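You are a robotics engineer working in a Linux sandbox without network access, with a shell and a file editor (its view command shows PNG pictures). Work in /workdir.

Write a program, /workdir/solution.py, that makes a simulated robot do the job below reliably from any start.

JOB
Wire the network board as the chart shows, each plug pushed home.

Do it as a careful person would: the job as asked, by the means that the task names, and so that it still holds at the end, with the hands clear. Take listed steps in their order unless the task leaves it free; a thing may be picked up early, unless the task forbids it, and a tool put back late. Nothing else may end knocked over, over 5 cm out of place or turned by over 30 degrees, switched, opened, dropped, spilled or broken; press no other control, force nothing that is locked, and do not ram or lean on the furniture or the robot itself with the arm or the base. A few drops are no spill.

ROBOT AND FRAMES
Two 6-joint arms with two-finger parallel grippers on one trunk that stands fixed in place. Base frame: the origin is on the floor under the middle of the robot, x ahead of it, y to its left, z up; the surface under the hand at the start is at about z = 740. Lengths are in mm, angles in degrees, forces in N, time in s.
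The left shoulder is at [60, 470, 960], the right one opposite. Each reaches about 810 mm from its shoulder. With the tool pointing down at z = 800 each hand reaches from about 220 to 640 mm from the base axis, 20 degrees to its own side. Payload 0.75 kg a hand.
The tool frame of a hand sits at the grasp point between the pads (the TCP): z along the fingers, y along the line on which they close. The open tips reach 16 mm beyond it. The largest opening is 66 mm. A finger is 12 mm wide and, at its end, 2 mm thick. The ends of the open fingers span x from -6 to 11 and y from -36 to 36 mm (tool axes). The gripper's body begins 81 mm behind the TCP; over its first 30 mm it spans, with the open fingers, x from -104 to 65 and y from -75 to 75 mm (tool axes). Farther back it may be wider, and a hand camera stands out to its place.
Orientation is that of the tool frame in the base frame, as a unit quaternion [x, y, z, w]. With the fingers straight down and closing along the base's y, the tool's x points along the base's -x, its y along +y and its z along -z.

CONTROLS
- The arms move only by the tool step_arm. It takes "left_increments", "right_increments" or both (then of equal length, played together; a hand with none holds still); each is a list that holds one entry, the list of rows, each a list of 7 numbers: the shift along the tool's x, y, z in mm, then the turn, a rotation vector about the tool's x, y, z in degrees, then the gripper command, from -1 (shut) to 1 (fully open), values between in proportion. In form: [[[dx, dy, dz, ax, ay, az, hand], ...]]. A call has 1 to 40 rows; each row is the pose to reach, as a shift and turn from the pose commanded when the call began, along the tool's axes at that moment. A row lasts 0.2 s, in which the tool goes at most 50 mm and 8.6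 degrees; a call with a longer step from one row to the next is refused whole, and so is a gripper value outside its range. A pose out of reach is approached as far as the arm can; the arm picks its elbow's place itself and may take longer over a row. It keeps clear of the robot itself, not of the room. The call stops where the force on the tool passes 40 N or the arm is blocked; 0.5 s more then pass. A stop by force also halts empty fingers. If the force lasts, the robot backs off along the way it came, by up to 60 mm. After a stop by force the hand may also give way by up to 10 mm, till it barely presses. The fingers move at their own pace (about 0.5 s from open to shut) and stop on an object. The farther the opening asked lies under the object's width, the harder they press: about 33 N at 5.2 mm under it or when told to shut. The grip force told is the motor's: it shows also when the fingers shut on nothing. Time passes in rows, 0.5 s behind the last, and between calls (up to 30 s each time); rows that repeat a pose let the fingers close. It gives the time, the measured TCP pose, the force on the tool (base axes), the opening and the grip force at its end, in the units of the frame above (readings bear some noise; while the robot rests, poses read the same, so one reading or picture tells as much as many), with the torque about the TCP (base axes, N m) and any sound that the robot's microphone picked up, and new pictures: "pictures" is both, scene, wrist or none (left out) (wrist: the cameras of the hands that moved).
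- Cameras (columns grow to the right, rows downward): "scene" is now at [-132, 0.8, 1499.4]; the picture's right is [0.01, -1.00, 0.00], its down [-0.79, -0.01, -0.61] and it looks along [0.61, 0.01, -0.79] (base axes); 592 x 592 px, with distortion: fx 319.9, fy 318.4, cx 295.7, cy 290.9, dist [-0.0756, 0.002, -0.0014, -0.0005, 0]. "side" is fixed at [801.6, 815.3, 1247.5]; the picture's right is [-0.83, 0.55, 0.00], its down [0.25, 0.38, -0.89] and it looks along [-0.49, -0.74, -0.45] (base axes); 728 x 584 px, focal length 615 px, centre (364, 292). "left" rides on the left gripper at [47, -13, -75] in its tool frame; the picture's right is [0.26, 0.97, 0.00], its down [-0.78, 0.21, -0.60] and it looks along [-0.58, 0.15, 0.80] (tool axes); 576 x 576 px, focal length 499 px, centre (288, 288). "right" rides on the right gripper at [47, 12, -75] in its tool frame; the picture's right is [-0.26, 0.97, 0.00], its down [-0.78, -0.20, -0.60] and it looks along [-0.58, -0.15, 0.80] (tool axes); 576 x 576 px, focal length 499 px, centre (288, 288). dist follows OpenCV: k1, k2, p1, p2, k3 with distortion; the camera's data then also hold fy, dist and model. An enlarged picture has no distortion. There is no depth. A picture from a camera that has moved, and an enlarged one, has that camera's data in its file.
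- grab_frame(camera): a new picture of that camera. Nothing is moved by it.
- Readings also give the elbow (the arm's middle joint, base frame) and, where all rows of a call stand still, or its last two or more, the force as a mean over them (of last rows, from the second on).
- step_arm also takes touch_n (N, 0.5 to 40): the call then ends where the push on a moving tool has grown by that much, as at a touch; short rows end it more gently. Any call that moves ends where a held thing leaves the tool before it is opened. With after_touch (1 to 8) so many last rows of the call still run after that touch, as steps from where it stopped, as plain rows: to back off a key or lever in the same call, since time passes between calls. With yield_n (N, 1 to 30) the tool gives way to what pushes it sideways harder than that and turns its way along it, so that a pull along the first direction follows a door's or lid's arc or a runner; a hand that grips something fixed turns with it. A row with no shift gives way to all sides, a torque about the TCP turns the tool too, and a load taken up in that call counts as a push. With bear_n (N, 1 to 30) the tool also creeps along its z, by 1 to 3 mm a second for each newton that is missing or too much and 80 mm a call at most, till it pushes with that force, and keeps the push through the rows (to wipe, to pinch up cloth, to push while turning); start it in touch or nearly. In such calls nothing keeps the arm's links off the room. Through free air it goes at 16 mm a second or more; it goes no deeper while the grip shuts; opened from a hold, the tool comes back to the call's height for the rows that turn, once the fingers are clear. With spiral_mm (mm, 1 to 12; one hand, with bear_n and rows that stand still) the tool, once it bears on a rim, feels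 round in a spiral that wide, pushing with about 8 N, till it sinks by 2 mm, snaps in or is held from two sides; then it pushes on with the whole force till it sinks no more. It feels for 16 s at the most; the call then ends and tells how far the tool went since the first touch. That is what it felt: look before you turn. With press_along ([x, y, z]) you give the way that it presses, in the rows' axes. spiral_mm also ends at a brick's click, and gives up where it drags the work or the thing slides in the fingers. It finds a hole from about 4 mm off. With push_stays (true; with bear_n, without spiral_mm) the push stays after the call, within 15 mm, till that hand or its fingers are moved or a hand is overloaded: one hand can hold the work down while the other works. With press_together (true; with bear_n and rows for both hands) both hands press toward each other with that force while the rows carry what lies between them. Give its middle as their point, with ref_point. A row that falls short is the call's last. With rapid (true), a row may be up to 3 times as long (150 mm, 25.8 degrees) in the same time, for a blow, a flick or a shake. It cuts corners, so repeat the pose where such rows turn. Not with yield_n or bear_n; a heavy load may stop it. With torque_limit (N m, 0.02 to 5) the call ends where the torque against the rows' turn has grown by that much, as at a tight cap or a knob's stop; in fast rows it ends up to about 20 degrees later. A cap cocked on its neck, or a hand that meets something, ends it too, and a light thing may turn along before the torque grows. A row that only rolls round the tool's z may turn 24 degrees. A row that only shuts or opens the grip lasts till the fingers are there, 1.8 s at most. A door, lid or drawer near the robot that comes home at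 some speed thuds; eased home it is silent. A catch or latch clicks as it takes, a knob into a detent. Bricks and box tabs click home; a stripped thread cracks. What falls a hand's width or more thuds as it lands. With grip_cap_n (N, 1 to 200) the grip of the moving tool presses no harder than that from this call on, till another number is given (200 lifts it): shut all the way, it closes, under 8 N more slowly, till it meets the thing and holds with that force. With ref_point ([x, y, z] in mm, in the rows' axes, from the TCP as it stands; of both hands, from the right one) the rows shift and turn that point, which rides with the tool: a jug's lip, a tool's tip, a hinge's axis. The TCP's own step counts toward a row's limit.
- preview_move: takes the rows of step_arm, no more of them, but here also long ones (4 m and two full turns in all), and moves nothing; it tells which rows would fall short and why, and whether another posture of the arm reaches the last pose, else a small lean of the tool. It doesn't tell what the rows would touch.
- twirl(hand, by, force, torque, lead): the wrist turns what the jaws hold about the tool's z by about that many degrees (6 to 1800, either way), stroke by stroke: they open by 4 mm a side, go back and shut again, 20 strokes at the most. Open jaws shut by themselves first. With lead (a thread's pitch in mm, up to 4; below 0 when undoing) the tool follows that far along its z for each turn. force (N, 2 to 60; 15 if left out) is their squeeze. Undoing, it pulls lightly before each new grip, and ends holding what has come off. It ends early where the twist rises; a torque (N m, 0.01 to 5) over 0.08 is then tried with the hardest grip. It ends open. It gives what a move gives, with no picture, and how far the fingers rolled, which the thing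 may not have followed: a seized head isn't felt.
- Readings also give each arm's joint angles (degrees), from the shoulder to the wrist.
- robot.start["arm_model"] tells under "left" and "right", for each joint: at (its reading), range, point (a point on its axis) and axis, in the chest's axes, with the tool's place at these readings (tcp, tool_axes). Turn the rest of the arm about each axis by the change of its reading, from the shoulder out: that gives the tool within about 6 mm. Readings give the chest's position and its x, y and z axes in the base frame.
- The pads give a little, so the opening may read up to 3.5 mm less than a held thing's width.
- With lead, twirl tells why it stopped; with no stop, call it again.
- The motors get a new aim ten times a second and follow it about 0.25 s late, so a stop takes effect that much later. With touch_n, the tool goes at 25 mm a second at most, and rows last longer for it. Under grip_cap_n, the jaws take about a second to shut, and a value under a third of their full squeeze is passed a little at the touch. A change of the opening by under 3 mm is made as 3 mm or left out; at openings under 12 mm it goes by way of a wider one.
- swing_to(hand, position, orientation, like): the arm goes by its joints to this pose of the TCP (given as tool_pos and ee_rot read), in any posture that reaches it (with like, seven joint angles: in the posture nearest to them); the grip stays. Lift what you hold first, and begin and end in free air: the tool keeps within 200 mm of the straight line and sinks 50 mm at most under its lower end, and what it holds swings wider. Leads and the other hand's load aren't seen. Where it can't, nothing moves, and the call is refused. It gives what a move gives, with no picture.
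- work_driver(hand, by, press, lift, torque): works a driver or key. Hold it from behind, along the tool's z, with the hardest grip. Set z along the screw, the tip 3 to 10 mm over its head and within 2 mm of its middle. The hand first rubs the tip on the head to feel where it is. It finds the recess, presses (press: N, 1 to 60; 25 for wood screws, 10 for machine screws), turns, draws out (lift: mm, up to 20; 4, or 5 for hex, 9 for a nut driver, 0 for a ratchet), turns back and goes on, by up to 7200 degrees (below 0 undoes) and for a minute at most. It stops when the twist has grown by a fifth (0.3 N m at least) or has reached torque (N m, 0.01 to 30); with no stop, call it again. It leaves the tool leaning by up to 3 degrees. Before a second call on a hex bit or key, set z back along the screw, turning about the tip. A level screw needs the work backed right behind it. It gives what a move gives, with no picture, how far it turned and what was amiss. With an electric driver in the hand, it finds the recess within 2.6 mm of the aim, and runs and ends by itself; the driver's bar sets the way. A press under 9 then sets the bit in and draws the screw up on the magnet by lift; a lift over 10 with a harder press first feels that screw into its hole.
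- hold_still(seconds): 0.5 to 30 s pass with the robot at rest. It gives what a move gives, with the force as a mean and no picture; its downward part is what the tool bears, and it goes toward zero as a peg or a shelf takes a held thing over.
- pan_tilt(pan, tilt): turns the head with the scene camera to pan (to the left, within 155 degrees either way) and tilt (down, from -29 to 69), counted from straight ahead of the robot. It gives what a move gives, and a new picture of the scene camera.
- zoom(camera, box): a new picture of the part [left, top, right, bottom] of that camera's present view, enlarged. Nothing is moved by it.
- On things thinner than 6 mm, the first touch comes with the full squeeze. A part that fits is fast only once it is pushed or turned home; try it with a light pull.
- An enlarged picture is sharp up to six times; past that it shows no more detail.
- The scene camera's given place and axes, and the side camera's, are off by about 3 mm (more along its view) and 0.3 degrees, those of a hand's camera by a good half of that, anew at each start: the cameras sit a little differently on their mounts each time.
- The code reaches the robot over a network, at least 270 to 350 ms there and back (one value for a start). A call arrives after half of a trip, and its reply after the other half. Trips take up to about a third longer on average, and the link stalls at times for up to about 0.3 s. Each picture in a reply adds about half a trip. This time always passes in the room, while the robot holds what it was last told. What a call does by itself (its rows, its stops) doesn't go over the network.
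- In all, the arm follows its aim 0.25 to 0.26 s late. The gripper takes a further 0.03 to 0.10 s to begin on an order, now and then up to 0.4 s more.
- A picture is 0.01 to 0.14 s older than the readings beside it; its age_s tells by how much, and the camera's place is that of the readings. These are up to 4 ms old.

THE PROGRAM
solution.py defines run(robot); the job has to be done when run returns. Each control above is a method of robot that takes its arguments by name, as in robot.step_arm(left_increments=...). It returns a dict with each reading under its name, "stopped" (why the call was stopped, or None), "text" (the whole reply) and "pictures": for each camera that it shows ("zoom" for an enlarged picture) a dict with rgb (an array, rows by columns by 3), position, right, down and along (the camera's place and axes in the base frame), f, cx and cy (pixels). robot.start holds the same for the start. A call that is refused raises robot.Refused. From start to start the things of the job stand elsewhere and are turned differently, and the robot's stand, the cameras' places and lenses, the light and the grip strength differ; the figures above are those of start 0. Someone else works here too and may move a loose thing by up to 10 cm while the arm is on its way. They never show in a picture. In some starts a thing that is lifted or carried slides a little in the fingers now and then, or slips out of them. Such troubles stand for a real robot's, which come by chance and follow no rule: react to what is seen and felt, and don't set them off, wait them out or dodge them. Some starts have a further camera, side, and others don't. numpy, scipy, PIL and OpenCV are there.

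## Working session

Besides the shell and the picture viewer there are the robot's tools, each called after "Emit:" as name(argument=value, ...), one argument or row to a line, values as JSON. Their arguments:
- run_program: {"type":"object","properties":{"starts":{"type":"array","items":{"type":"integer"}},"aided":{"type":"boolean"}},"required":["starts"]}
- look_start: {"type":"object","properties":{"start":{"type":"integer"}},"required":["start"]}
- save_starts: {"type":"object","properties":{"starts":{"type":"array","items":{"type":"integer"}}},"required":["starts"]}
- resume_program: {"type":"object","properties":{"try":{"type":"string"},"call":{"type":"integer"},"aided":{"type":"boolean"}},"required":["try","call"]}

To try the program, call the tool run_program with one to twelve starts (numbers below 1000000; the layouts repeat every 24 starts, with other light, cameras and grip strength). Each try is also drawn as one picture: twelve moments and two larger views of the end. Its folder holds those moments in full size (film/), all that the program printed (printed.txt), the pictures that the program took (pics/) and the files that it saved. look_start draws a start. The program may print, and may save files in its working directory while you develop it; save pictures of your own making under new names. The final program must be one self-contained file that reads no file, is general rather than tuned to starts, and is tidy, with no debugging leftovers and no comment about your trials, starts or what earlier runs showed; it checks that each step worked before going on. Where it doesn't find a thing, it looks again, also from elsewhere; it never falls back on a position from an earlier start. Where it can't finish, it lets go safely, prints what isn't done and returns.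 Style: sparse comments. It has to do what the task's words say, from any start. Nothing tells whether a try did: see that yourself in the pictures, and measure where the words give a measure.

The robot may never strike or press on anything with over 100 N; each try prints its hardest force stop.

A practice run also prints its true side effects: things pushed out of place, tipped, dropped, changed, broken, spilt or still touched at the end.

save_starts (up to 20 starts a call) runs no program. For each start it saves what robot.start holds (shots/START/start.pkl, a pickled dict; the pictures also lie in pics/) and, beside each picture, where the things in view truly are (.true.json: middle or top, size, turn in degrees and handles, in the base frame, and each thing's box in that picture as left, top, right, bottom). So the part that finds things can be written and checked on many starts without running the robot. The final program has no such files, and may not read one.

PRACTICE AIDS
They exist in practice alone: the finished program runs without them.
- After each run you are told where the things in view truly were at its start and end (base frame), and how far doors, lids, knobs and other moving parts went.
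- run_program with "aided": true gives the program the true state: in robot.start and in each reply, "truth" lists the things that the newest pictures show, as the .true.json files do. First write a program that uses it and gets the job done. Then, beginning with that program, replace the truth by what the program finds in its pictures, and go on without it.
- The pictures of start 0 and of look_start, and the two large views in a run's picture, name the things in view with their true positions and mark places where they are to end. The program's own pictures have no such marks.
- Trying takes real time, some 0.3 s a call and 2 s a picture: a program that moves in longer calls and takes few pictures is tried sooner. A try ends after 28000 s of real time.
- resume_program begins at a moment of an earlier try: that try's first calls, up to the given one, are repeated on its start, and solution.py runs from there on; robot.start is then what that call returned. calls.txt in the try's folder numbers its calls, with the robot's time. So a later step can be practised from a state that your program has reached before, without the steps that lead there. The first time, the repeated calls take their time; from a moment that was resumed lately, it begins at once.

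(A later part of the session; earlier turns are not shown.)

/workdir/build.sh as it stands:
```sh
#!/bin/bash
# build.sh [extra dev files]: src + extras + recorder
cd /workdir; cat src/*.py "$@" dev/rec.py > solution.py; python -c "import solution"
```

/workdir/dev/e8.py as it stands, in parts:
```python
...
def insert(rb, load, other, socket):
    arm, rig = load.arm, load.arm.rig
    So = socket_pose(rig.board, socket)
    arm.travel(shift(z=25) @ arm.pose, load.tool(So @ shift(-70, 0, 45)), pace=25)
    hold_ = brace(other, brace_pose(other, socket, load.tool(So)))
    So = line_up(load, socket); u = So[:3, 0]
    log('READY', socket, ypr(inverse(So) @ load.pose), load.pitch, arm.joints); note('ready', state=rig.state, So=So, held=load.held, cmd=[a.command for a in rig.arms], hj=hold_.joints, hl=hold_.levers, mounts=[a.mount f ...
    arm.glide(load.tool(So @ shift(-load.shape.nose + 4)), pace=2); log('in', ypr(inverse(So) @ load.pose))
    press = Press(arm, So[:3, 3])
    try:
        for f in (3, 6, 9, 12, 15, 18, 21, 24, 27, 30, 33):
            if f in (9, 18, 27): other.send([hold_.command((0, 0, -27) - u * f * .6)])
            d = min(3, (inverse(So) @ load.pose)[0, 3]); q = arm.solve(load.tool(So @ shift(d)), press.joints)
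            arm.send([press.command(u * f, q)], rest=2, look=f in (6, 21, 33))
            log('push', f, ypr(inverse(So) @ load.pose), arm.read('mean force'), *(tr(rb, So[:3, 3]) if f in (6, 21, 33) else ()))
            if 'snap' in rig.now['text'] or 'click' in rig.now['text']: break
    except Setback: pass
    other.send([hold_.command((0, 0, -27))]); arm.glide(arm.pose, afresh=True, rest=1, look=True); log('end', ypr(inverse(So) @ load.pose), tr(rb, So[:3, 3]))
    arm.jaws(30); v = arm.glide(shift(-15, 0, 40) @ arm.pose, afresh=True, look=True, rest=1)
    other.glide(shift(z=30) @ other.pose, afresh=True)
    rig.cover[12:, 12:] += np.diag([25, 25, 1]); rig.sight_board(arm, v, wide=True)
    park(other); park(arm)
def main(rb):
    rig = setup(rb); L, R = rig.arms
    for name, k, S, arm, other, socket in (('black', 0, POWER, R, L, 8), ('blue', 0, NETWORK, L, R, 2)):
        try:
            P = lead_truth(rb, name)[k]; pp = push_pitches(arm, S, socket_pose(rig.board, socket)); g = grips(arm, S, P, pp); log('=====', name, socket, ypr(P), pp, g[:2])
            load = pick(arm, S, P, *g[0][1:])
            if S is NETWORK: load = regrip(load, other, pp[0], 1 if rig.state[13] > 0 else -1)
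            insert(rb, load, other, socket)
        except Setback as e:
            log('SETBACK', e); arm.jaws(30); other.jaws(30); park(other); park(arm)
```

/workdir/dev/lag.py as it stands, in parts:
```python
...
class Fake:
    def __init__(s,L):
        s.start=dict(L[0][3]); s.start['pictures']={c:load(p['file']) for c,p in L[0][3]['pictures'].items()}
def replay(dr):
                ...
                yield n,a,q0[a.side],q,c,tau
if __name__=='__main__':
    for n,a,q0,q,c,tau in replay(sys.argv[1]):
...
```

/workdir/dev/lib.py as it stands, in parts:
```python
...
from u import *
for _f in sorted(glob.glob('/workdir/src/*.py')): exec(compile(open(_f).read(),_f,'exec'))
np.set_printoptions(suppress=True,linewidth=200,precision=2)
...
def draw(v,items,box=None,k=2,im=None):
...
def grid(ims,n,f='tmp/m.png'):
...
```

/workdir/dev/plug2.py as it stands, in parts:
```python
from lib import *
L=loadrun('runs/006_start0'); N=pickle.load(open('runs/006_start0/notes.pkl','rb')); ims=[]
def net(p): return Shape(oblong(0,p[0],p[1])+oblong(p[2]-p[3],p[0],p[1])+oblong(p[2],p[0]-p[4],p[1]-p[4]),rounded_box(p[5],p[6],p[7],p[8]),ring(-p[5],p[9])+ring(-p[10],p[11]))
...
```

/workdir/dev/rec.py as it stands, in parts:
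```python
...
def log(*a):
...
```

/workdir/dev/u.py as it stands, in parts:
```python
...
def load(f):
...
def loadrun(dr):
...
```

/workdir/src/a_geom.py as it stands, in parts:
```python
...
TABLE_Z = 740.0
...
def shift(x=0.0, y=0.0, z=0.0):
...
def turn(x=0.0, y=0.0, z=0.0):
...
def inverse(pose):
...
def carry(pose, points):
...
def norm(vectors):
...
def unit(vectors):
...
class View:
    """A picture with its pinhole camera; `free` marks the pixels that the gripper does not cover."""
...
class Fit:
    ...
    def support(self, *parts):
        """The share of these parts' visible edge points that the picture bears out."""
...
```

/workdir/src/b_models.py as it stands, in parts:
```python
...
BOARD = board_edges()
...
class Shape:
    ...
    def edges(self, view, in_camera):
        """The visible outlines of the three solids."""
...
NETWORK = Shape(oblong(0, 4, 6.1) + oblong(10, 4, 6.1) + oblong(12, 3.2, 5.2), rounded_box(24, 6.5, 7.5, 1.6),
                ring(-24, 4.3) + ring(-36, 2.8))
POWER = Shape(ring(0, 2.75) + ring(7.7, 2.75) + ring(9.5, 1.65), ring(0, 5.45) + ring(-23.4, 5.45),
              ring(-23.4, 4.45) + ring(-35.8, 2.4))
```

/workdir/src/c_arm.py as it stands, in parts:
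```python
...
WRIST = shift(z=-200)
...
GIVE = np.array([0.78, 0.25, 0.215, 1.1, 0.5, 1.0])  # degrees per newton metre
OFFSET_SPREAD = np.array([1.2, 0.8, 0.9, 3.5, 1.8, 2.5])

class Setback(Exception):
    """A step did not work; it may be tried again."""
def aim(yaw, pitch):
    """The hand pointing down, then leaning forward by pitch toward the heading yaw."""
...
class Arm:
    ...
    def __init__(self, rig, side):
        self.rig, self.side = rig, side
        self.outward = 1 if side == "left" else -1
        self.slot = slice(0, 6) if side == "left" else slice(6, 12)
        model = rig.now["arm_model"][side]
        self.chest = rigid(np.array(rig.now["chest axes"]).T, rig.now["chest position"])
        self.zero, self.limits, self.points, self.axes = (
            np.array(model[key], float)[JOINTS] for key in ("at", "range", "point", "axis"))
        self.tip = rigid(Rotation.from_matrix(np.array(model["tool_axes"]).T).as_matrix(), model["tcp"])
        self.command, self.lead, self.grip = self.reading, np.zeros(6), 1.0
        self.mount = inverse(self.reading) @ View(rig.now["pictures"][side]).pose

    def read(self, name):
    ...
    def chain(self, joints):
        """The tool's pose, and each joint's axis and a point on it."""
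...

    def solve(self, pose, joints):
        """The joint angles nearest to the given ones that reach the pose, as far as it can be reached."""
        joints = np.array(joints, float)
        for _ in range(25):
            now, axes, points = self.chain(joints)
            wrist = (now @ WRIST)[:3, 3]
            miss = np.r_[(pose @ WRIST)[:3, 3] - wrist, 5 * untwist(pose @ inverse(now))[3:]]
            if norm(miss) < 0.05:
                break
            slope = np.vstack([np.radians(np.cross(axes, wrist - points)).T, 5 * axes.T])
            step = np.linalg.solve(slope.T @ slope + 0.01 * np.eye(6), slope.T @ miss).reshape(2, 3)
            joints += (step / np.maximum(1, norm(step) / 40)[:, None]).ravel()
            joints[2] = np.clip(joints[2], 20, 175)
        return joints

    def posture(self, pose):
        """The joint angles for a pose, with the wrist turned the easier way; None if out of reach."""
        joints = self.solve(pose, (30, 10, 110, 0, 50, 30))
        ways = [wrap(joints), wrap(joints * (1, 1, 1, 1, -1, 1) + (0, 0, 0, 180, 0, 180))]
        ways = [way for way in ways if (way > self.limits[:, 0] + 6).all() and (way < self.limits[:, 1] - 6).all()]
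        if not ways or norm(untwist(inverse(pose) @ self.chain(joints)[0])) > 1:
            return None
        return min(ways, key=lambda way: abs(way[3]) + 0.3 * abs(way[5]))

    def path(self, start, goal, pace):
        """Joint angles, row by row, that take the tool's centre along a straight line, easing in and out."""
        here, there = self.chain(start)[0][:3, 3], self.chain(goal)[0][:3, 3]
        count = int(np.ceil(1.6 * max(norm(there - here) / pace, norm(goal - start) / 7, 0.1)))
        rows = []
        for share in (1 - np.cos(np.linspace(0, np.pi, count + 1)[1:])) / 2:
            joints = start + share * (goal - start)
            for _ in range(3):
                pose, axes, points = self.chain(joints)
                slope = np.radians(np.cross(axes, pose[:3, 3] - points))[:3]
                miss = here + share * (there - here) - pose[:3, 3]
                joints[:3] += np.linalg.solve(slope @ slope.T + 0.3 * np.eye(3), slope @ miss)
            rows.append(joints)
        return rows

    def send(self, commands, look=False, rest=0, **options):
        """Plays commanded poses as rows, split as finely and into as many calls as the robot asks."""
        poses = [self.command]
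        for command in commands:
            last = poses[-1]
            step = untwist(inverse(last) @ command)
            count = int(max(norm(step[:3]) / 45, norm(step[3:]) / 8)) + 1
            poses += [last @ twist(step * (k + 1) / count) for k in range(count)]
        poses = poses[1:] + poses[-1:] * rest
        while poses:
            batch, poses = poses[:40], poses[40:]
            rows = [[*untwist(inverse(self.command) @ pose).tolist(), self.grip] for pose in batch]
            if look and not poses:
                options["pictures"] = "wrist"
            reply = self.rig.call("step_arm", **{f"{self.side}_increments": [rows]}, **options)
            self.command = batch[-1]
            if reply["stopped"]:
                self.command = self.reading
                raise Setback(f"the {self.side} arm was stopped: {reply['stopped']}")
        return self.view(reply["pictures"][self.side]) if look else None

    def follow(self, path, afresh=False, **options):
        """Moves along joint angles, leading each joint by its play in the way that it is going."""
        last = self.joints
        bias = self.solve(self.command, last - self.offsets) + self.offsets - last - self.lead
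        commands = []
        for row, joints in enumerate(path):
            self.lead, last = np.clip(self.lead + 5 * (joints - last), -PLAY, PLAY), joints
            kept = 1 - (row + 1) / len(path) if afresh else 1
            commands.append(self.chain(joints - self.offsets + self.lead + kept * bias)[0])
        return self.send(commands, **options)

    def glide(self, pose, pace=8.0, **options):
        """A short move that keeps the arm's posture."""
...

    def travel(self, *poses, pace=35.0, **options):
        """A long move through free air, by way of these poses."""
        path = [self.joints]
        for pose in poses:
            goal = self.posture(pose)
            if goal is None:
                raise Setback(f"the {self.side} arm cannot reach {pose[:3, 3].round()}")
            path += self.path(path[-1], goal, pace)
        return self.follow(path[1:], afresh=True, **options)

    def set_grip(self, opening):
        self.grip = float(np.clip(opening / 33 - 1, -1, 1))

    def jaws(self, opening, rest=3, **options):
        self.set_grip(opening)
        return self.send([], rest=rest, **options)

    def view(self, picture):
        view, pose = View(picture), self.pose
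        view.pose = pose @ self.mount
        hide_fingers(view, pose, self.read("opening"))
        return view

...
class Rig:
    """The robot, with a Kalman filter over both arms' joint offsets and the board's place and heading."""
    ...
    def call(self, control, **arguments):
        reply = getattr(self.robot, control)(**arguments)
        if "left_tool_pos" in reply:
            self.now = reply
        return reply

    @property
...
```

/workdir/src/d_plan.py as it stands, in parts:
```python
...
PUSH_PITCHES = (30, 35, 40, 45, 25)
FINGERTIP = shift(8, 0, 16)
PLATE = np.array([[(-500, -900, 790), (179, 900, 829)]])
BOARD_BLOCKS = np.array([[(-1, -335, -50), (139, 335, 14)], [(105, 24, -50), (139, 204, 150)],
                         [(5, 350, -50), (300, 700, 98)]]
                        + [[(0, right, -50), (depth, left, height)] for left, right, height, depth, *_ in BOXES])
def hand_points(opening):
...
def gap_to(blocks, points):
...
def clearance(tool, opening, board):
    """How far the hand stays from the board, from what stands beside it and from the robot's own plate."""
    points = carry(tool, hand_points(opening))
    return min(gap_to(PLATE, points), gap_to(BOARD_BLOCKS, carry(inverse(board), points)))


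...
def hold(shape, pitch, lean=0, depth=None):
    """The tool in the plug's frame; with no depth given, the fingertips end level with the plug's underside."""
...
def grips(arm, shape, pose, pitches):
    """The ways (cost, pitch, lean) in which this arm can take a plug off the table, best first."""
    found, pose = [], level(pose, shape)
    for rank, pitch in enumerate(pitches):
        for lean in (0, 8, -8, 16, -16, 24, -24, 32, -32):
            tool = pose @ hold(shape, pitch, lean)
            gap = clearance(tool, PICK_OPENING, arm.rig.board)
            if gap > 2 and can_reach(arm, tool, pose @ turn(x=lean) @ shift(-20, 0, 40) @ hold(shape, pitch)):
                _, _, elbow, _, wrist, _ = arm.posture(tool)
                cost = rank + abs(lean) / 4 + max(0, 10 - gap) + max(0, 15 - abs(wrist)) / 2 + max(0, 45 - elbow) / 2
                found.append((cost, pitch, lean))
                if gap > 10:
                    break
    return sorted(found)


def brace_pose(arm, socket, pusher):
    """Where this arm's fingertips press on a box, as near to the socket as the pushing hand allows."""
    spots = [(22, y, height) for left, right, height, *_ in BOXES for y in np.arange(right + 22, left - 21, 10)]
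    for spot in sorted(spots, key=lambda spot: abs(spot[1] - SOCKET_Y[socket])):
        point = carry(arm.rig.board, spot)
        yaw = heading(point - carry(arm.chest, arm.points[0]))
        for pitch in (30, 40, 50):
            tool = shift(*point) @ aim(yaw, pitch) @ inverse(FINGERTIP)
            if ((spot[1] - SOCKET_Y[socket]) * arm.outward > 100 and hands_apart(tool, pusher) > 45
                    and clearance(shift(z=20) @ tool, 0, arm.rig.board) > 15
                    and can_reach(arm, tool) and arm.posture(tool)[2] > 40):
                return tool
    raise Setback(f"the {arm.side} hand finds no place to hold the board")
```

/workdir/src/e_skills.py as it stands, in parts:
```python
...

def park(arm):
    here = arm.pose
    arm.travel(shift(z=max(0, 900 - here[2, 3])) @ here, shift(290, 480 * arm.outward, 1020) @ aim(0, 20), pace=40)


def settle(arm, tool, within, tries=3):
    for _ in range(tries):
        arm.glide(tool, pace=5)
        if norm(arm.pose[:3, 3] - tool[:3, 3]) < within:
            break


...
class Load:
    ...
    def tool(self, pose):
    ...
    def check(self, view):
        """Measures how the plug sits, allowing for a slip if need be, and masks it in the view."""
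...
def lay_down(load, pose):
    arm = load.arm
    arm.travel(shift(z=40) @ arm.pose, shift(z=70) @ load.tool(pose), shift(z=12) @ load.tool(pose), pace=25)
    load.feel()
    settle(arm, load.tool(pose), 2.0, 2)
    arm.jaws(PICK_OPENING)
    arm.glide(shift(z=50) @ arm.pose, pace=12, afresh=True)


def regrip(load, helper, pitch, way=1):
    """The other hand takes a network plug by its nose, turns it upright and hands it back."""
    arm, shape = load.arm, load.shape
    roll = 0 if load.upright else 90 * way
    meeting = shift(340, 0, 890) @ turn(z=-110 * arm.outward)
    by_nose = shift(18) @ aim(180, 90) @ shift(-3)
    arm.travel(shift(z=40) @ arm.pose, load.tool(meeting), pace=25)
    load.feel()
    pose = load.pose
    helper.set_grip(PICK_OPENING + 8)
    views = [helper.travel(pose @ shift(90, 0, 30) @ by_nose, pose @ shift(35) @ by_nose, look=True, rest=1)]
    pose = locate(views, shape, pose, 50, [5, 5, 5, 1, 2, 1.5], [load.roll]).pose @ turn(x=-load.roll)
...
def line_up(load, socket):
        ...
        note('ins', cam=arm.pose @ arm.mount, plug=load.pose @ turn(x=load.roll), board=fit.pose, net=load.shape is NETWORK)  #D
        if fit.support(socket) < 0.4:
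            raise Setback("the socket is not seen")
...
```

```bash
cd /workdir && for s in 0 1; do sed -n '7,60p' runs/014_start$s/log.txt | grep -v "^ \|^$" | tr -s ' ' | cut -c1-200; done
```

```text
[9 52s] ===== black 8 [ 363. -135. 745. 90. 0. 0.] [30, 35, 40, 45, 25] [(0.0, 30, 0), (1.0, 35, 0)]
[10 60s] locate [0.95] [1.0, 1.0, 0.83] 82 [-1.8 3.2 -3.2 -0.6 1.1 -0.4]
[11 63s] locate [0.82] [0.5, 0.9, 0.74] 170 [ 1.3 0. -0.9 0.1 -0.1 0.5]
[15 69s] shut 9.7 [-1.7 -1.4 -1.3 0.3 -0. 0.3] [ 359.7 -135.5 741.1 89.6 -0.1 0.5]
[16 72s] locate [0.63] [0.29, 0.79, 0.58] 57 [ 0.1 -0.1 0.6 0. -0. 0. ]
[16 72s] locate [0.69] [1.0, 0.88, 0.44] 54 [-0.7 -0. 1.1 -0. 1.6 -0. ]
[20 92s] >> stopped in row 8 (left hand): the force on the tool changed by as much as was asked; the commanded pose now lies on the row's line, as far along as the tool got
[20 92s] brace [ 1.62 -0.71 1.58] [16.37 50.35 74.41] [38.46 37.46 98.87 0.36 -6.75 -0.13]
[22 96s] locate [0.62] [0.33, 0.88, 0.46] 56 [ 0.1 -0.1 0. 0. 0.3 -0. ]
[22 96s] locate [0.74] [1.0, 0.78, 0.64] 53 [-1.1 -0. 0.5 0. 1.2 -0. ]
[22 96s] board 0.83 0.0 0 [-40.6 -2.9 22.6 -0.3 1.1 0. ] [-40.2 -3.3 22.8 -0.3 1.1 -0.1]
[22 96s] SETBACK the socket is not seen
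[27 115s] ===== blue 2 [473.8 426.9 747. 95.2 0. 0. ] [30, 35, 40, 45, 25] [(8.0, 30, -32), (11.484769561754888, 35, -32)]
[29 126s] locate [0.89, 0.43, 0.35, 0.54, 0.45, 0.36] [0.81, 0.97, 0.74] 102 [ 3.9 0.6 0.6 2. -1.4 0. ]
[30 129s] locate [0.7, 0.33, 0.34, 0.41, 0.31, 0.33] [0.87, 0.7, 0.54] 228 [-0.6 0.3 0.6 0.1 -2.6 -1.1]
[32 133s] >> stopped in row 3 (left hand): the force on the tool passed its limit at 43 N (the readings are from after the stop); the commanded pose is now the measured one
[32 133s] SETBACK the left arm was stopped: stopped in row 3 (left hand): the force on the tool passed its limit at 43 N (the readings are from after the stop); the commanded pose is now the measured 
[36 144s] >> left hand out of reach, approached as far as the arm can: row 28 (row 28: the arm can't take that pose from this posture; short by 4.0 mm and 2.0 degrees)
[37 147s] >> left hand out of reach, approached as far as the arm can: row 4 (row 4: joint 6 at its end (1 is at the shoulder); short by 3.0 mm and 4.0 degrees)
[38 152s] real 172.6 cpu 5.84
[9 53s] ===== black 8 [ 363. -135. 745. 90. 0. 0.] [30, 35, 40, 45, 25] [(0.0, 30, 0), (1.0, 35, 0)]
[10 61s] locate [0.95] [1.0, 1.0, 0.83] 85 [-1.3 -2.1 1.8 0.1 -0.6 0.2]
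[11 64s] locate [0.93] [0.81, 0.99, 0.83] 181 [-0.7 0.1 0.8 -0. -0.4 1.5]
[13 68s] shut 9.7 [-1.9 1. 0.1 -0.5 0. -0.2] [ 365.1 -137. 747.5 90. -0.4 1.5]
[14 70s] locate [0.88] [1.0, 1.0, 0.75] 59 [ 0.2 -0.1 0.5 0. 0. -0. ]
[14 70s] locate [0.88] [0.86, 1.0, 0.79] 59 [-0.1 -0. 0.7 0. 0.6 0. ]
[18 91s] >> stopped in row 9 (left hand): the force on the tool changed by as much as was asked; the commanded pose now lies on the row's line, as far along as the tool got
[18 91s] brace [6.27 3.24 1.78] [16.15 60.05 74.41] [35.84 38.52 96.7 9.1 -6.02 -8.81]
[20 95s] locate [0.78] [0.86, 0.79, 0.75] 59 [-0. -0. 0. 0. 0. 0.]
[20 95s] locate [0.8] [0.86, 0.79, 0.79] 59 [-0.2 0. 0.1 -0. 0.2 -0. ]
[20 95s] board 0.8 0.0 0 [-38.8 -2.6 21.4 -0.2 0.5 -0. ] [-39.4 -2.7 21.2 -0.2 0.5 -0. ]
[20 95s] SETBACK the socket is not seen
[25 115s] ===== blue 2 [436.2 303.9 747. 84.8 0. 0. ] [30, 35, 40, 45, 25] [(0.0, 30, 0), (1.0, 35, 0)]
[27 126s] locate [0.87, 0.28, 0.23, 0.5, 0.32, 0.35] [0.59, 1.0, 0.65] 104 [-1.7 -2. -0.6 1.4 -0.5 -0.6]
[28 129s] locate [0.72, 0.35, 0.25, 0.37, 0.26, 0.24] [0.44, 0.82, 0.59] 226 [-1. -0. 1.3 0. -0.2 0. ]
[32 135s] shut 12.0 [-0.5 -1.6 -2.1 0.1 -0.3 0.5] [438. 301.1 747.5 86.2 -0.2 0. ]
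[33 138s] locate [0.64] [0.31, 0.94, 0.36] 74 [-0.3 0.3 0.6 -0.1 0.1 0. ]
[33 138s] locate [0.67] [0.44, 0.92, 0.43] 73 [-1.5 0.1 1.1 -0. 1.3 -0. ]
[36 156s] >> right hand out of reach, approached as far as the arm can: row 19 (row 19: the arm can't take that pose from this posture; short by 13.0 mm and 3.0 degrees)
[37 157s] >> right hand out of reach, approached as far as the arm can: row 1 (row 1: the arm can't take that pose from this posture; short by 20.0 mm and 0.0 degrees)
[37 157s] locate [0.0] [0.0, 0.0, 0.0] 0 [ 0. 0. 0. -0. 0. 0.]
[38 161s] >> right hand out of reach, approached as far as the arm can: row 14 (row 14: joint 4 at its end (1 is at the shoulder); short by 9.0 mm and 1.0 degrees)
[39 163s] >> right hand out of reach, approached as far as the arm can: row 4 (row 4: the arm would meet the robot's body; short by 5.0 mm and 2.0 degrees)
[39 163s] >> the right upper arm leant on something, up to 20 N
[39 163s] locate [0.39] [0.38, 0.42, 0.0] 28 [ 0.4 3.2 2.4 0.1 -0. 0. ]
[40 165s] >> right hand out of reach, approached as far as the arm can: row 5 (row 5: the arm would meet the robot's body; short by 5.0 mm and 1.0 degrees)
[40 165s] >> the right upper arm leant on something, up to 24 N
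[41 166s] >> right hand out of reach, approached as far as the arm can: row 1 (row 1: the arm would meet the robot's body; short by 8.0 mm and 1.0 degrees)
[41 166s] >> the right upper arm leant on something, up to 25 N
[42 168s] >> the right upper arm leant on something, up to 47 N
[42 168s] >> hardest press of base, trunk or arm so far: 43 N
[42 168s] >> stopped in row 5 (right hand): the arm was blocked (upper arm on something outside); the commanded pose is now the measured one
[42 168s] SETBACK the right arm was stopped: stopped in row 5 (right hand): the arm was blocked (upper arm on something outside); the commanded pose is now the measured one
[43 169s] >> the right upper arm leant on something, up to 38 N
[43 169s] >> heard: thud
[43 169s] >> hardest press of base, trunk or arm so far: 43 N
[44 171s] >> the right upper arm leant on something, up to 30 N
[44 171s] >> hardest press of base, trunk or arm so far: 43 N
[44 171s] Traceback (most recent call last):
```

View /workdir/runs/014_start1/film.png

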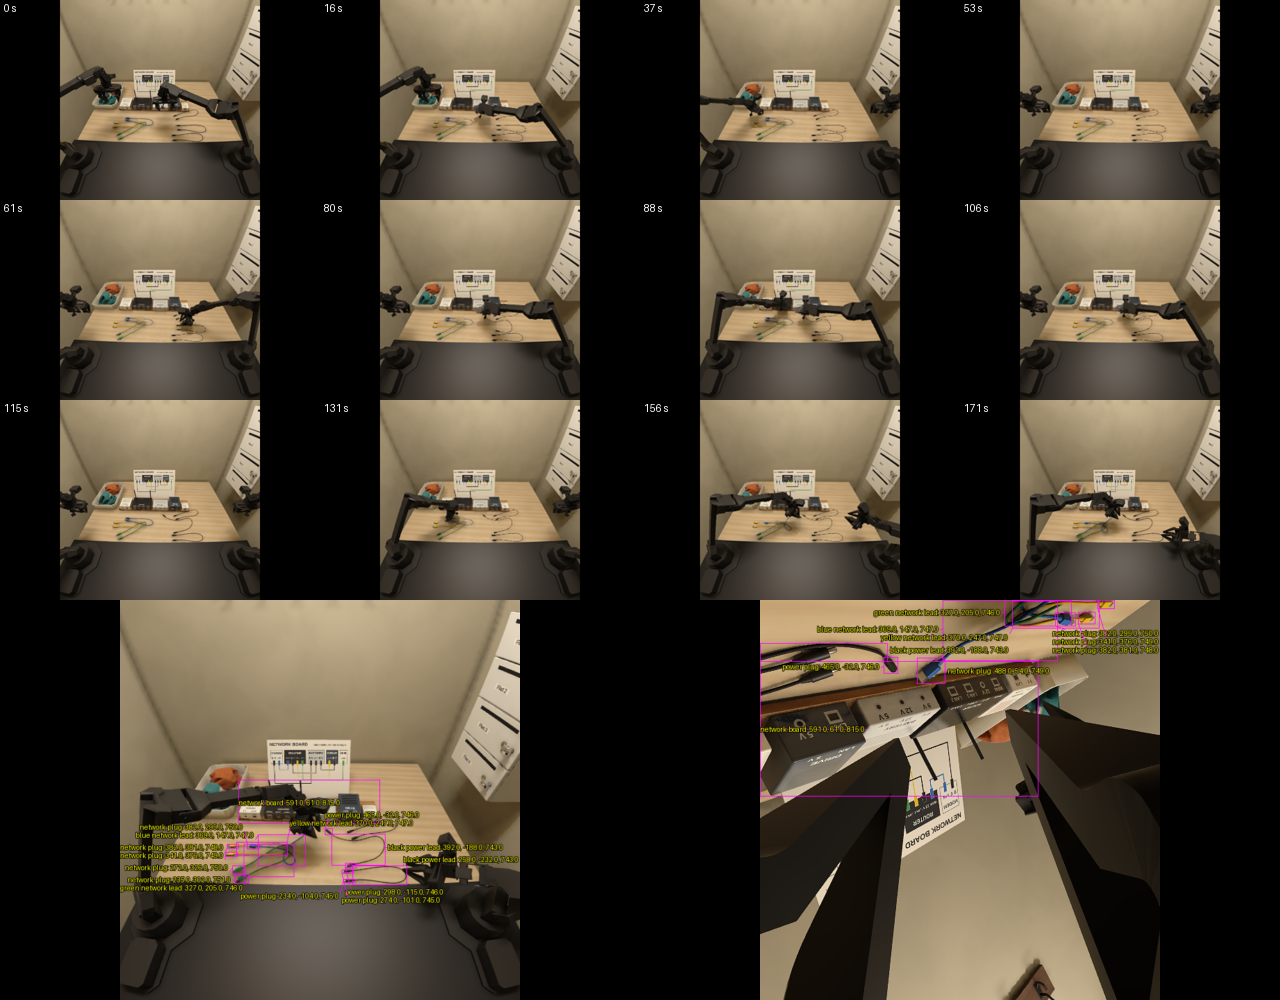

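```bash
cd /workdir; cat > dev/show.py <<'E'
"""show.py RUN call... : wrist pictures with the fitted models of those calls"""
from lib import *
def show(dr,calls,k=.7,ncol=4):
    L=loadrun(dr); N=pickle.load(open(dr+'/notes.pkl','rb')); ims=[]
    for c in calls:
        for side,p in L[c][3]['pictures'].items():
            v=View(load(p['file'])); items=[]; n=[x for x in N if x[0]==c and x[1] in('locate','ins')]
            if n:
                _,tag,d=n[-1]; v.pose=d['cam'] if tag=='ins' else d['cams'][-1]; S=NETWORK if d['net'] else POWER
                items=[(carry(d['plug'],S.edges(v,inverse(v.pose)@d['plug']).points),(0,0,255))]
                if tag=='ins': items.append((carry(d['board'],BOARD.points[BOARD.weight>0]),(0,255,0)))
            im=cv2.resize(draw(v,items,k=1,im=255*(v.rgb/255)**.7),(int(576*k),)*2,interpolation=cv2.INTER_AREA); cv2.putText(im,f'{c} {side}',(5,18),0,.6,(255,0,255),2); ims.append(im)
    return ims
if __name__=='__main__':
    ims=[];k=.7;a=sys.argv[1:]
    if a[0][:2]=='k=': k=float(a.pop(0)[2:])
    for x in a:
        if x.isdigit(): ims+=show(dr,[int(x)],k)
        else: dr='runs/'+x
    grid(ims,min(len(ims),int(1650/576/k)))
E
python - <<'E'
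import sys; sys.path[:0]=['dev']
from lag import *
L=loadrun('runs/014_start0'); rig=Rig(Fake(L)); print(rig.left.limits.T)
for c in (29,30,31,32,33): print(c,L[c][3]['left_joint angles'],L[c][3]['left_tool_pos'],L[c][3]['left_force'],L[c][3]['left_elbow'])
L=loadrun('runs/014_start1')
for c in (25,36,37,38,39): print(c,L[c][3]['right_joint angles'],L[c][3]['right_tool_pos'],L[c][3]['right_elbow'])
by_nose = shift(18) @ aim(180, 90) @ shift(-3)
for x,y,z,h,t in ((340,0,890,-110,0),(360,70,890,-90,0),(360,70,860,-90,-15),(350,90,860,-100,-15),(350,90,850,-110,-20),(350,60,850,-80,-20)):
    M=shift(x,y,z)@turn(z=h)@turn(y=t)
    print(x,y,z,h,t,rig.left.posture(M@hold(NETWORK,30)),rig.right.posture(M@by_nose),rig.right.posture(M@shift(70,0,20)@by_nose))
E
python dev/show.py 014_start0 11 16 22 29 30 014_start1 14 20 33 || rm tmp/m.png
```

```text
[[-175. -104.    2. -175. -105. -175.]
 [ 175.   70.  178.  175.  126.  175.]]
29 [31.6, 30.2, 0.0, 117.4, 116.7, -48.6, 8.2] [451.2, 387.1, 788.6] [-3.5, 1.7, 3.0] [231.9, 363.9, 1189.0]
30 [27.4, 33.6, 0.0, 116.5, 113.7, -46.3, 10.2] [461.4, 410.8, 768.2] [-3.4, 0.7, 2.7] [251.1, 371.1, 1177.0]
31 [27.7, 35.2, 0.0, 115.5, 112.4, -47.4, 12.1] [465.0, 410.8, 764.0] [-22.1, -0.9, 28.9] [256.1, 367.0, 1170.9]
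32 [27.8, 35.2, 0.0, 115.4, 112.6, -47.7, 12.1] [464.6, 410.5, 764.4] [-2.1, -1.5, 3.7] [256.1, 367.0, 1170.9]
33 [27.8, 35.1, 0.0, 115.4, 112.4, -47.7, 12.1] [465.2, 410.7, 765.1] [2.3, 0.0, 0.2] [256.1, 367.0, 1170.9]Traceback (most recent call last):
  File "<stdin>", line 6, in <module>
KeyError: 'right_joint angles'
```

View /workdir/tmp/m.png

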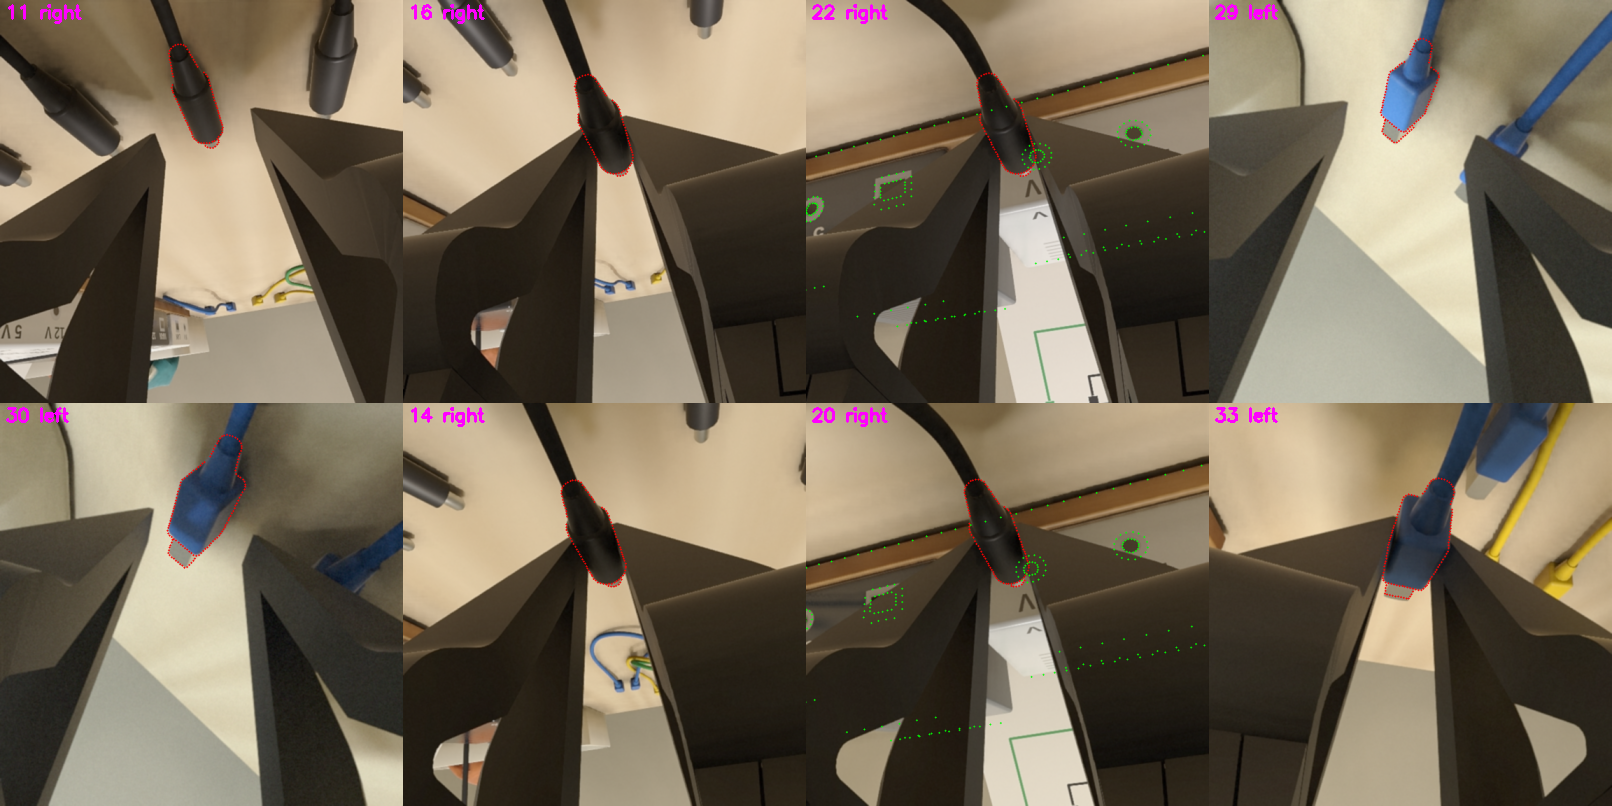

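```bash
cd /workdir && python - <<'E'
import sys; sys.path[:0]=['dev']
from lag import *
L=loadrun('runs/014_start1'); rig=Rig(Fake(L))
for c in (24,36,37,38,39): print(c,L[c][3]['right_joint angles'],L[c][3]['right_tool_pos'],L[c][3]['right_elbow'])
by_nose = shift(18) @ aim(180, 90) @ shift(-3)
for x,y,z,h,t in ((340,0,890,-110,0),(360,70,890,-90,0),(360,70,860,-90,-15),(350,100,860,-100,-15),(350,100,850,-110,-20),(350,60,850,-80,-20),(340,110,860,-95,-20)):
    M=shift(x,y,z)@turn(z=h)@turn(y=t)
    print(x,y,z,h,t,*[np.round(q) if q is not None else q for q in (rig.left.posture(M@hold(NETWORK,30)),rig.left.posture(M@hold(NETWORK,0)),rig.right.posture(M@by_nose),rig.right.posture(M@shift(70,0,20)@by_nose))])
E
```

```text
24 [-7.3, -37.8, 0.0, 132.9, 7.4, 65.5, -8.7] [289.8, -476.1, 1020.2] [-76.1, -452.9, 1233.9]
36 [33.6, -41.5, 0.0, 160.4, 26.8, 2.2, -34.2] [291.4, -312.2, 976.8] [-68.1, -555.1, 1224.0]
37 [33.9, -40.5, 0.0, 160.4, 29.9, 1.2, -37.1] [292.9, -310.9, 974.5] [-63.8, -554.0, 1227.0]
38 [51.6, -35.9, 0.0, 168.9, -4.3, -13.1, 12.8] [222.0, -260.2, 934.2] [-19.1, -570.0, 1238.0]
39 [46.0, -43.2, 0.0, 173.2, -41.8, -15.0, 54.0] [202.3, -273.0, 932.3] [-51.9, -586.9, 1219.0]
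340 0 890 -110 0 [ 49.  31.  81.  32.  57. -77.] [ 58.  42.  57.  -0.  81. -52.] [ 52.  35. 122. -19. -69.   7.] [ 48.  27. 138. -23. -75.   6.]
360 70 890 -90 0 [ 43.  19. 101.  32.  43. -67.] [ 52.  31.  76.  -0.  73. -38.] [ 47.  45.  97. -50. -63.  28.] [ 40.  37. 110. -55. -69.  27.]
360 70 860 -90 -15 [  39.   22.  112.   70.   36. -107.] [ 48.  27.  92.  13.  51. -49.] [ 48.  42.  96. -61. -48.  37.] [ 42.  31. 108. -66. -52.  38.]
350 100 860 -100 -15 [  34.   22.  112.   64.   46. -114.] [ 46.  23.  98.  16.  51. -63.] [ 55.  42.  97. -40. -39.  26.] [ 51.  30. 112. -43. -43.  26.]
350 100 850 -110 -20 [  31.   28.  107.   65.   56. -123.] [ 43.  25.  98.  24.  51. -81.] [ 60.  40.  98. -20. -29.  14.] [ 58.  27. 113. -21. -32.  14.]
350 60 850 -80 -20 [ 43.  22. 119. -81. -28.  54.] [ 50.  25.  98.  15.  40. -40.] [ 45.  43.  91. -80. -51.  48.] [ 39.  33. 100. -85. -56.  50.]
340 110 860 -95 -20 [  33.   20.  120.   78.   44. -125.] [ 44.  19. 106.  22.  44. -65.] [ 55.  41.  92. -56. -34.  39.] [ 51.  29. 106. -59. -38.  40.]
```

```bash
cd /workdir && cat > tmp/ed.py <<'E'
import glob
def rep(a,b,files=None):
    hits=[p for p in (files or sorted(glob.glob('/workdir/src/*.py'))) if a in open(p).read()]
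    assert len(hits)==1,(hits,a)
    s=open(hits[0]).read(); assert s.count(a)==1,(s.count(a),a); open(hits[0],'w').write(s.replace(a,b))
def between(a,z,b,files=None):
    """replace from the start of a up to the start of z"""
    hits=[p for p in (files or sorted(glob.glob('/workdir/src/*.py'))) if a in open(p).read()]
    assert len(hits)==1,(hits,a)
    s=open(hits[0]).read(); assert s.count(a)==1,a; i=s.index(a); j=s.index(z,i+1) if z else len(s); open(hits[0],'w').write(s[:i]+b+s[j:])
E
PYTHONPATH=tmp python - <<'E'
from ed import *
between('    def path(self','    def send(','''    def path(self, start, goal, pace):
        """Joint angles, row by row, that ease the tool along a line, bent outward where the arm would fold up."""
        ends = [self.chain(joints)[0] for joints in (start, goal)]
        here, there = (pose[:3, 3] for pose in ends)
        least = min(330, *(norm(self.radial(pose)) for pose in ends))
        count = int(np.ceil(1.6 * max(norm(there - here) / pace, norm(goal - start) / 8, 0.1)))
        rows = []
        for share in (1 - np.cos(np.linspace(0, np.pi, count + 1)[1:])) / 2:
            joints = start + share * (goal - start)
            for _ in range(4):
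                pose, axes, points = self.chain(joints)
                slope = np.radians(np.cross(axes, pose[:3, 3] - points))[:3]
                miss = here + share * (there - here) - pose[:3, 3]
                radial = self.radial(shift(*miss) @ pose)
                miss += unit(radial) * max(0, least - norm(radial))
                joints[:3] += np.linalg.solve(slope @ slope.T + 0.3 * np.eye(3), slope @ miss)
            rows.append(joints)
        return rows

''')
rep('''    def solve(self''','''    def radial(self, pose):
        """The level line from the shoulder to the wrist."""
        return ((pose @ WRIST)[:3, 3] - self.shoulder) * (1, 1, 0)

    def solve(self''')
rep('''        self.command, self.lead, self.grip =''','''        self.shoulder = carry(self.chest, self.points[0])
        self.command, self.lead, self.grip =''')
rep('carry(arm.chest, arm.points[0])','arm.shoulder')
rep('''        if not ways or norm(''','''        if not ways or joints[1] < -30 or norm(''')
rep('''            if reply["stopped"]:
                self.command = self.reading
                raise Setback(f"the {self.side} arm was stopped: {reply['stopped']}")
''','''            self.check(reply)
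''')
rep('''    def follow(self''','''    def check(self, reply):
        if reply["stopped"] or "out of reach" in reply["text"]:
            self.command = self.reading
            raise Setback(f"the {self.side} arm was stopped: {reply['stopped'] or 'out of reach'}")

    def swing(self, joints):
        """A short move by the joints."""
        pose = self.chain(joints - self.offsets)[0]
        reply = self.rig.call("swing_to", hand=self.side, position=pose[:3, 3].tolist(),
                              orientation=Rotation.from_matrix(pose[:3, :3]).as_quat().tolist(),
                              like=np.insert(joints - self.offsets, 2, 0).tolist())
        self.command = pose
        self.check(reply)

    def follow(self''')
between('    def travel(self','    def set_grip','''    def travel(self, *poses, pace=35.0, **options):
        """A long move through free air, by way of these poses; it swings across the straight wrist."""
        path = [self.joints]
        for pose in poses:
            goal = self.posture(pose)
            if goal is None:
                raise Setback(f"the {self.side} arm cannot reach {pose[:3, 3].round()}")
            path += self.path(path[-1], goal, pace)
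        rows = []
        for last, joints in zip(path, path[1:]):
            if abs(last[4]) < STRAIGHT and (abs(joints[4]) >= STRAIGHT or joints is path[-1]):
                self.follow(rows, afresh=True)
                self.swing(joints)
                rows = []
            elif abs(last[4]) >= STRAIGHT:
                rows.append(joints)
        return self.follow(rows, afresh=True, **options)

    def rise(self, height, **options):
        return self.glide(shift(z=height) @ self.pose, pace=15, afresh=True, **options)

''')
rep('''OFFSET_SPREAD = ''','''STRAIGHT = 12  # a wrist bent by fewer degrees may leave this zone turned either way
OFFSET_SPREAD = ''')
rep('''        reply = getattr(self.robot, control)(**arguments)
''','''        try:
            reply = getattr(self.robot, control)(**arguments)
        except self.robot.Refused as refusal:
            raise Setback(f"{control} was refused: {refusal}") from refusal
''')
between('def park(arm)','def settle','''def park(arm):
    if arm.pose[2, 3] < 850:
        arm.rise(870 - arm.pose[2, 3])
    arm.travel(shift(320, 430 * arm.outward, 1000) @ aim(0, 0), pace=45)


''')
rep('''    arm.travel(shift(z=40) @ arm.pose, shift(z=70)''','''    arm.rise(40)
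    arm.travel(shift(z=70)''')
rep('''    arm.travel(shift(z=40) @ arm.pose, load.tool(meeting), pace=25)''','''    arm.rise(40)
    arm.travel(load.tool(meeting), pace=25)''')
rep('shift(340, 0, 890)','shift(345, 40 * arm.outward, 880)')
rep('if fit.support(socket) < 0.4:','if gap < 20 and fit.support(socket) < 0.4:')
rep(', 24, -24, 32, -32)',', 24, -24)')
rep('''    return min(gap_to(PLATE, points), gap_to(BOARD_BLOCKS, carry(inverse(board), points)))''','''    above_leads = points[hand_points(opening)[:, 2] < -50, 2].min() - TABLE_Z - 15
    return min(above_leads, gap_to(PLATE, points), gap_to(BOARD_BLOCKS, carry(inverse(board), points)))''')
rep('''FINGERTIP =''','''REGRIP_PITCHES = (30, 20, 10, 40)
FINGERTIP =''')
F=['/workdir/dev/e8.py']
rep('arm.travel(shift(z=25) @ arm.pose, ','arm.rise(25); arm.travel(',F)
rep('g = grips(arm, S, P, pp)','g = grips(arm, S, P, pp if S is POWER else REGRIP_PITCHES)',F)
E
./build.sh dev/e8.py
cat > tmp/lg <<'E'
#!/bin/bash
# lg RUN [grep pattern]
grep -v "^ \|^$" /workdir/runs/$1/log.txt | grep -E -- "${2:-.}" | sed 's/\[ */[/g; s/\. /.0 /g; s/-0\.0/0/g; s/; the commanded pose.*//; s/(the readings.*//' | tr -s ' ' | cut -c1-${3:-190}
E
chmod +x tmp/lg
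```

```text
(no output)
```

Emit:
run_program(
  starts=[0,1,4,7],
  aided=true,
)

```text
start 0: the program ran to its end; ended at 170 s after 63 calls; force stops 1, the hardest at 40 N; side effects: none; picture: runs/015_start0/film.png
truly, at the start (base frame, mm): network board middle [573.0, 51.0, 815.0], turned -91.0 degrees; blue network lead middle [466.0, 281.0, 751.0]; network plug middle [435.0, 409.0, 747.0], turned 36.0 degrees; network plug middle [475.0, 414.0, 747.0], turned 30.0 degrees; yellow network lead middle [318.0, 265.0, 753.0]; network plug middle [348.0, 394.0, 747.0], turned 10.0 degrees; network plug middle [386.0, 380.0, 747.0], turned 1.0 degrees; green network lead middle [291.0, 258.0, 746.0]; network plug middle [242.0, 380.0, 748.0], turned 46.0 degrees; network plug middle [281.0, 391.0, 747.0], turned 49.0 degrees; black power lead middle [337.0, -278.0, 743.0]; power plug middle [323.0, -148.0, 745.0], turned 0.0 degrees; power plug middle [363.0, -148.0, 745.0], turned 0.0 degrees; black power lead middle [227.0, -236.0, 742.0]; power plug middle [229.0, -105.0, 745.0], turned -7.0 degrees; power plug middle [269.0, -110.0, 745.0], turned -7.0 degrees
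truly, at the end (base frame, mm): network board middle [604.0, 24.0, 815.0], turned -85.0 degrees; blue network lead middle [466.0, 281.0, 751.0]; network plug middle [435.0, 409.0, 747.0], turned 36.0 degrees; network plug middle [475.0, 414.0, 747.0], turned 30.0 degrees; yellow network lead middle [318.0, 265.0, 753.0]; network plug middle [348.0, 394.0, 747.0], turned 10.0 degrees; network plug middle [386.0, 380.0, 747.0], turned 1.0 degrees; green network lead middle [291.0, 258.0, 746.0]; network plug middle [242.0, 380.0, 748.0], turned 46.0 degrees; network plug middle [281.0, 391.0, 747.0], turned 49.0 degrees; black power lead middle [405.0, -193.0, 751.0]; power plug middle [297.0, -112.0, 746.0], turned 15.0 degrees; power plug middle [527.0, -83.0, 775.0], turned -100.0 degrees; black power lead middle [227.0, -236.0, 742.0]; power plug middle [229.0, -105.0, 745.0], turned -7.0 degrees; power plug middle [269.0, -110.0, 746.0], turned -7.0 degrees

start 1: the program ran to its end; ended at 264 s after 95 calls; force stops 0; side effects: none; picture: runs/015_start1/film.png
truly, at the start (base frame, mm): network board middle [591.0, 61.0, 815.0], turned -91.0 degrees; blue network lead middle [404.0, 162.0, 745.0]; network plug middle [411.0, 292.0, 748.0], turned -99.0 degrees; network plug middle [435.0, 291.0, 747.0], turned 13.0 degrees; yellow network lead middle [372.0, 247.0, 749.0]; network plug middle [343.0, 377.0, 747.0], turned 34.0 degrees; network plug middle [383.0, 381.0, 747.0], turned -17.0 degrees; green network lead middle [330.0, 208.0, 754.0]; network plug middle [244.0, 309.0, 748.0], turned 117.0 degrees; network plug middle [278.0, 329.0, 747.0], turned 47.0 degrees; black power lead middle [337.0, -278.0, 743.0];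 power plug middle [323.0, -148.0, 745.0], turned 0.0 degrees; power plug middle [363.0, -148.0, 745.0], turned 0.0 degrees; black power lead middle [258.0, -232.0, 743.0]; power plug middle [234.0, -104.0, 745.0], turned 4.0 degrees; power plug middle [274.0, -101.0, 745.0], turned 5.0 degrees
truly, at the end (base frame, mm): network board middle [623.0, 36.0, 815.0], turned -86.0 degrees; blue network lead middle [399.0, 161.0, 745.0]; network plug middle [401.0, 294.0, 750.0], turned -179.0 degrees; network plug middle [479.0, 250.0, 748.0], turned -81.0 degrees; yellow network lead middle [372.0, 247.0, 749.0]; network plug middle [343.0, 377.0, 747.0], turned 36.0 degrees; network plug middle [383.0, 381.0, 747.0], turned -11.0 degrees; green network lead middle [330.0, 208.0, 753.0]; network plug middle [244.0, 309.0, 748.0], turned 119.0 degrees; network plug middle [278.0, 329.0, 747.0], turned 37.0 degrees; black power lead middle [414.0, -184.0, 751.0]; power plug middle [294.0, -112.0, 746.0], turned 19.0 degrees; power plug middle [547.0, -71.0, 775.0], turned -97.0 degrees; black power lead middle [258.0, -232.0, 743.0]; power plug middle [234.0, -104.0, 745.0], turned 4.0 degrees; power plug middle [274.0, -101.0, 745.0], turned 5.0 degrees

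start 4: the program ran to its end; ended at 258 s after 97 calls; force stops 0; side effects: none; picture: runs/015_start4/film.png
truly, at the start (base frame, mm): network board middle [584.0, -21.0, 815.0], turned -92.0 degrees; blue network lead middle [412.0, 175.0, 745.0]; network plug middle [392.0, 306.0, 747.0], turned -13.0 degrees; network plug middle [432.0, 306.0, 747.0], turned 22.0 degrees; yellow network lead middle [364.0, 257.0, 753.0]; network plug middle [333.0, 386.0, 747.0], turned 38.0 degrees; network plug middle [372.0, 391.0, 747.0], turned 17.0 degrees; green network lead middle [289.0, 228.0, 751.0]; network plug middle [246.0, 353.0, 748.0], turned 41.0 degrees; network plug middle [285.0, 361.0, 747.0], turned 33.0 degrees; black power lead middle [347.0, -276.0, 743.0]; power plug middle [324.0, -148.0, 745.0], turned 4.0 degrees; power plug middle [364.0, -145.0, 745.0], turned 4.0 degrees; black power lead middle [263.0, -236.0, 743.0]; power plug middle [245.0, -107.0, 745.0], turned 2.0 degrees; power plug middle [285.0, -106.0, 745.0], turned 2.0 degrees
truly, at the end (base frame, mm): network board middle [612.0, -44.0, 815.0], turned -87.0 degrees; blue network lead middle [364.0, 154.0, 758.0]; network plug middle [395.0, 299.0, 746.0], turned -17.0 degrees; network plug middle [498.0, 166.0, 746.0], turned -98.0 degrees; yellow network lead middle [353.0, 256.0, 748.0]; network plug middle [320.0, 384.0, 748.0], turned 11.0 degrees; network plug middle [364.0, 391.0, 750.0], turned 4.0 degrees; green network lead middle [289.0, 228.0, 751.0]; network plug middle [246.0, 353.0, 747.0], turned 42.0 degrees; network plug middle [285.0, 361.0, 747.0], turned 32.0 degrees; black power lead middle [390.0, -242.0, 755.0]; power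 plug middle [320.0, -144.0, 746.0], turned -11.0 degrees; power plug middle [532.0, -148.0, 778.0], turned -121.0 degrees; black power lead middle [263.0, -236.0, 743.0]; power plug middle [245.0, -107.0, 745.0], turned 2.0 degrees; power plug middle [285.0, -106.0, 745.0], turned 2.0 degrees

start 7: the program ran to its end; ended at 171 s after 61 calls; force stops 1, the hardest at 41 N; side effects: none; picture: runs/015_start7/film.png
truly, at the start (base frame, mm): network board middle [580.0, -76.0, 815.0], turned -89.0 degrees; blue network lead middle [400.0, 241.0, 745.0]; network plug middle [404.0, 374.0, 747.0], turned -15.0 degrees; network plug middle [443.0, 367.0, 747.0], turned 9.0 degrees; yellow network lead middle [393.0, 120.0, 750.0]; network plug middle [331.0, 237.0, 748.0], turned 50.0 degrees; network plug middle [367.0, 251.0, 748.0], turned 21.0 degrees; green network lead middle [232.0, 184.0, 751.0]; network plug middle [252.0, 315.0, 747.0], turned 14.0 degrees; network plug middle [290.0, 304.0, 747.0], turned 7.0 degrees; black power lead middle [337.0, -328.0, 743.0]; power plug middle [323.0, -198.0, 745.0], turned 0.0 degrees; power plug middle [363.0, -198.0, 745.0], turned 0.0 degrees; black power lead middle [270.0, -224.0, 743.0]; power plug middle [233.0, -99.0, 745.0], turned 10.0 degrees; power plug middle [273.0, -92.0, 745.0], turned 10.0 degrees
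truly, at the end (base frame, mm): network board middle [580.0, -76.0, 815.0], turned -89.0 degrees; blue network lead middle [400.0, 241.0, 745.0]; network plug middle [404.0, 374.0, 747.0], turned -15.0 degrees; network plug middle [443.0, 367.0, 747.0], turned 9.0 degrees; yellow network lead middle [393.0, 120.0, 750.0]; network plug middle [331.0, 237.0, 748.0], turned 50.0 degrees; network plug middle [367.0, 251.0, 748.0], turned 21.0 degrees; green network lead middle [232.0, 184.0, 751.0]; network plug middle [252.0, 315.0, 747.0], turned 14.0 degrees; network plug middle [290.0, 304.0, 747.0], turned 7.0 degrees; black power lead middle [380.0, -289.0, 751.0]; power plug middle [322.0, -196.0, 746.0], turned -7.0 degrees; power plug middle [499.0, -179.0, 775.0], turned -93.0 degrees; black power lead middle [270.0, -224.0, 743.0]; power plug middle [233.0, -99.0, 745.0], turned 10.0 degrees; power plug middle [273.0, -92.0, 745.0], turned 10.0 degrees
```

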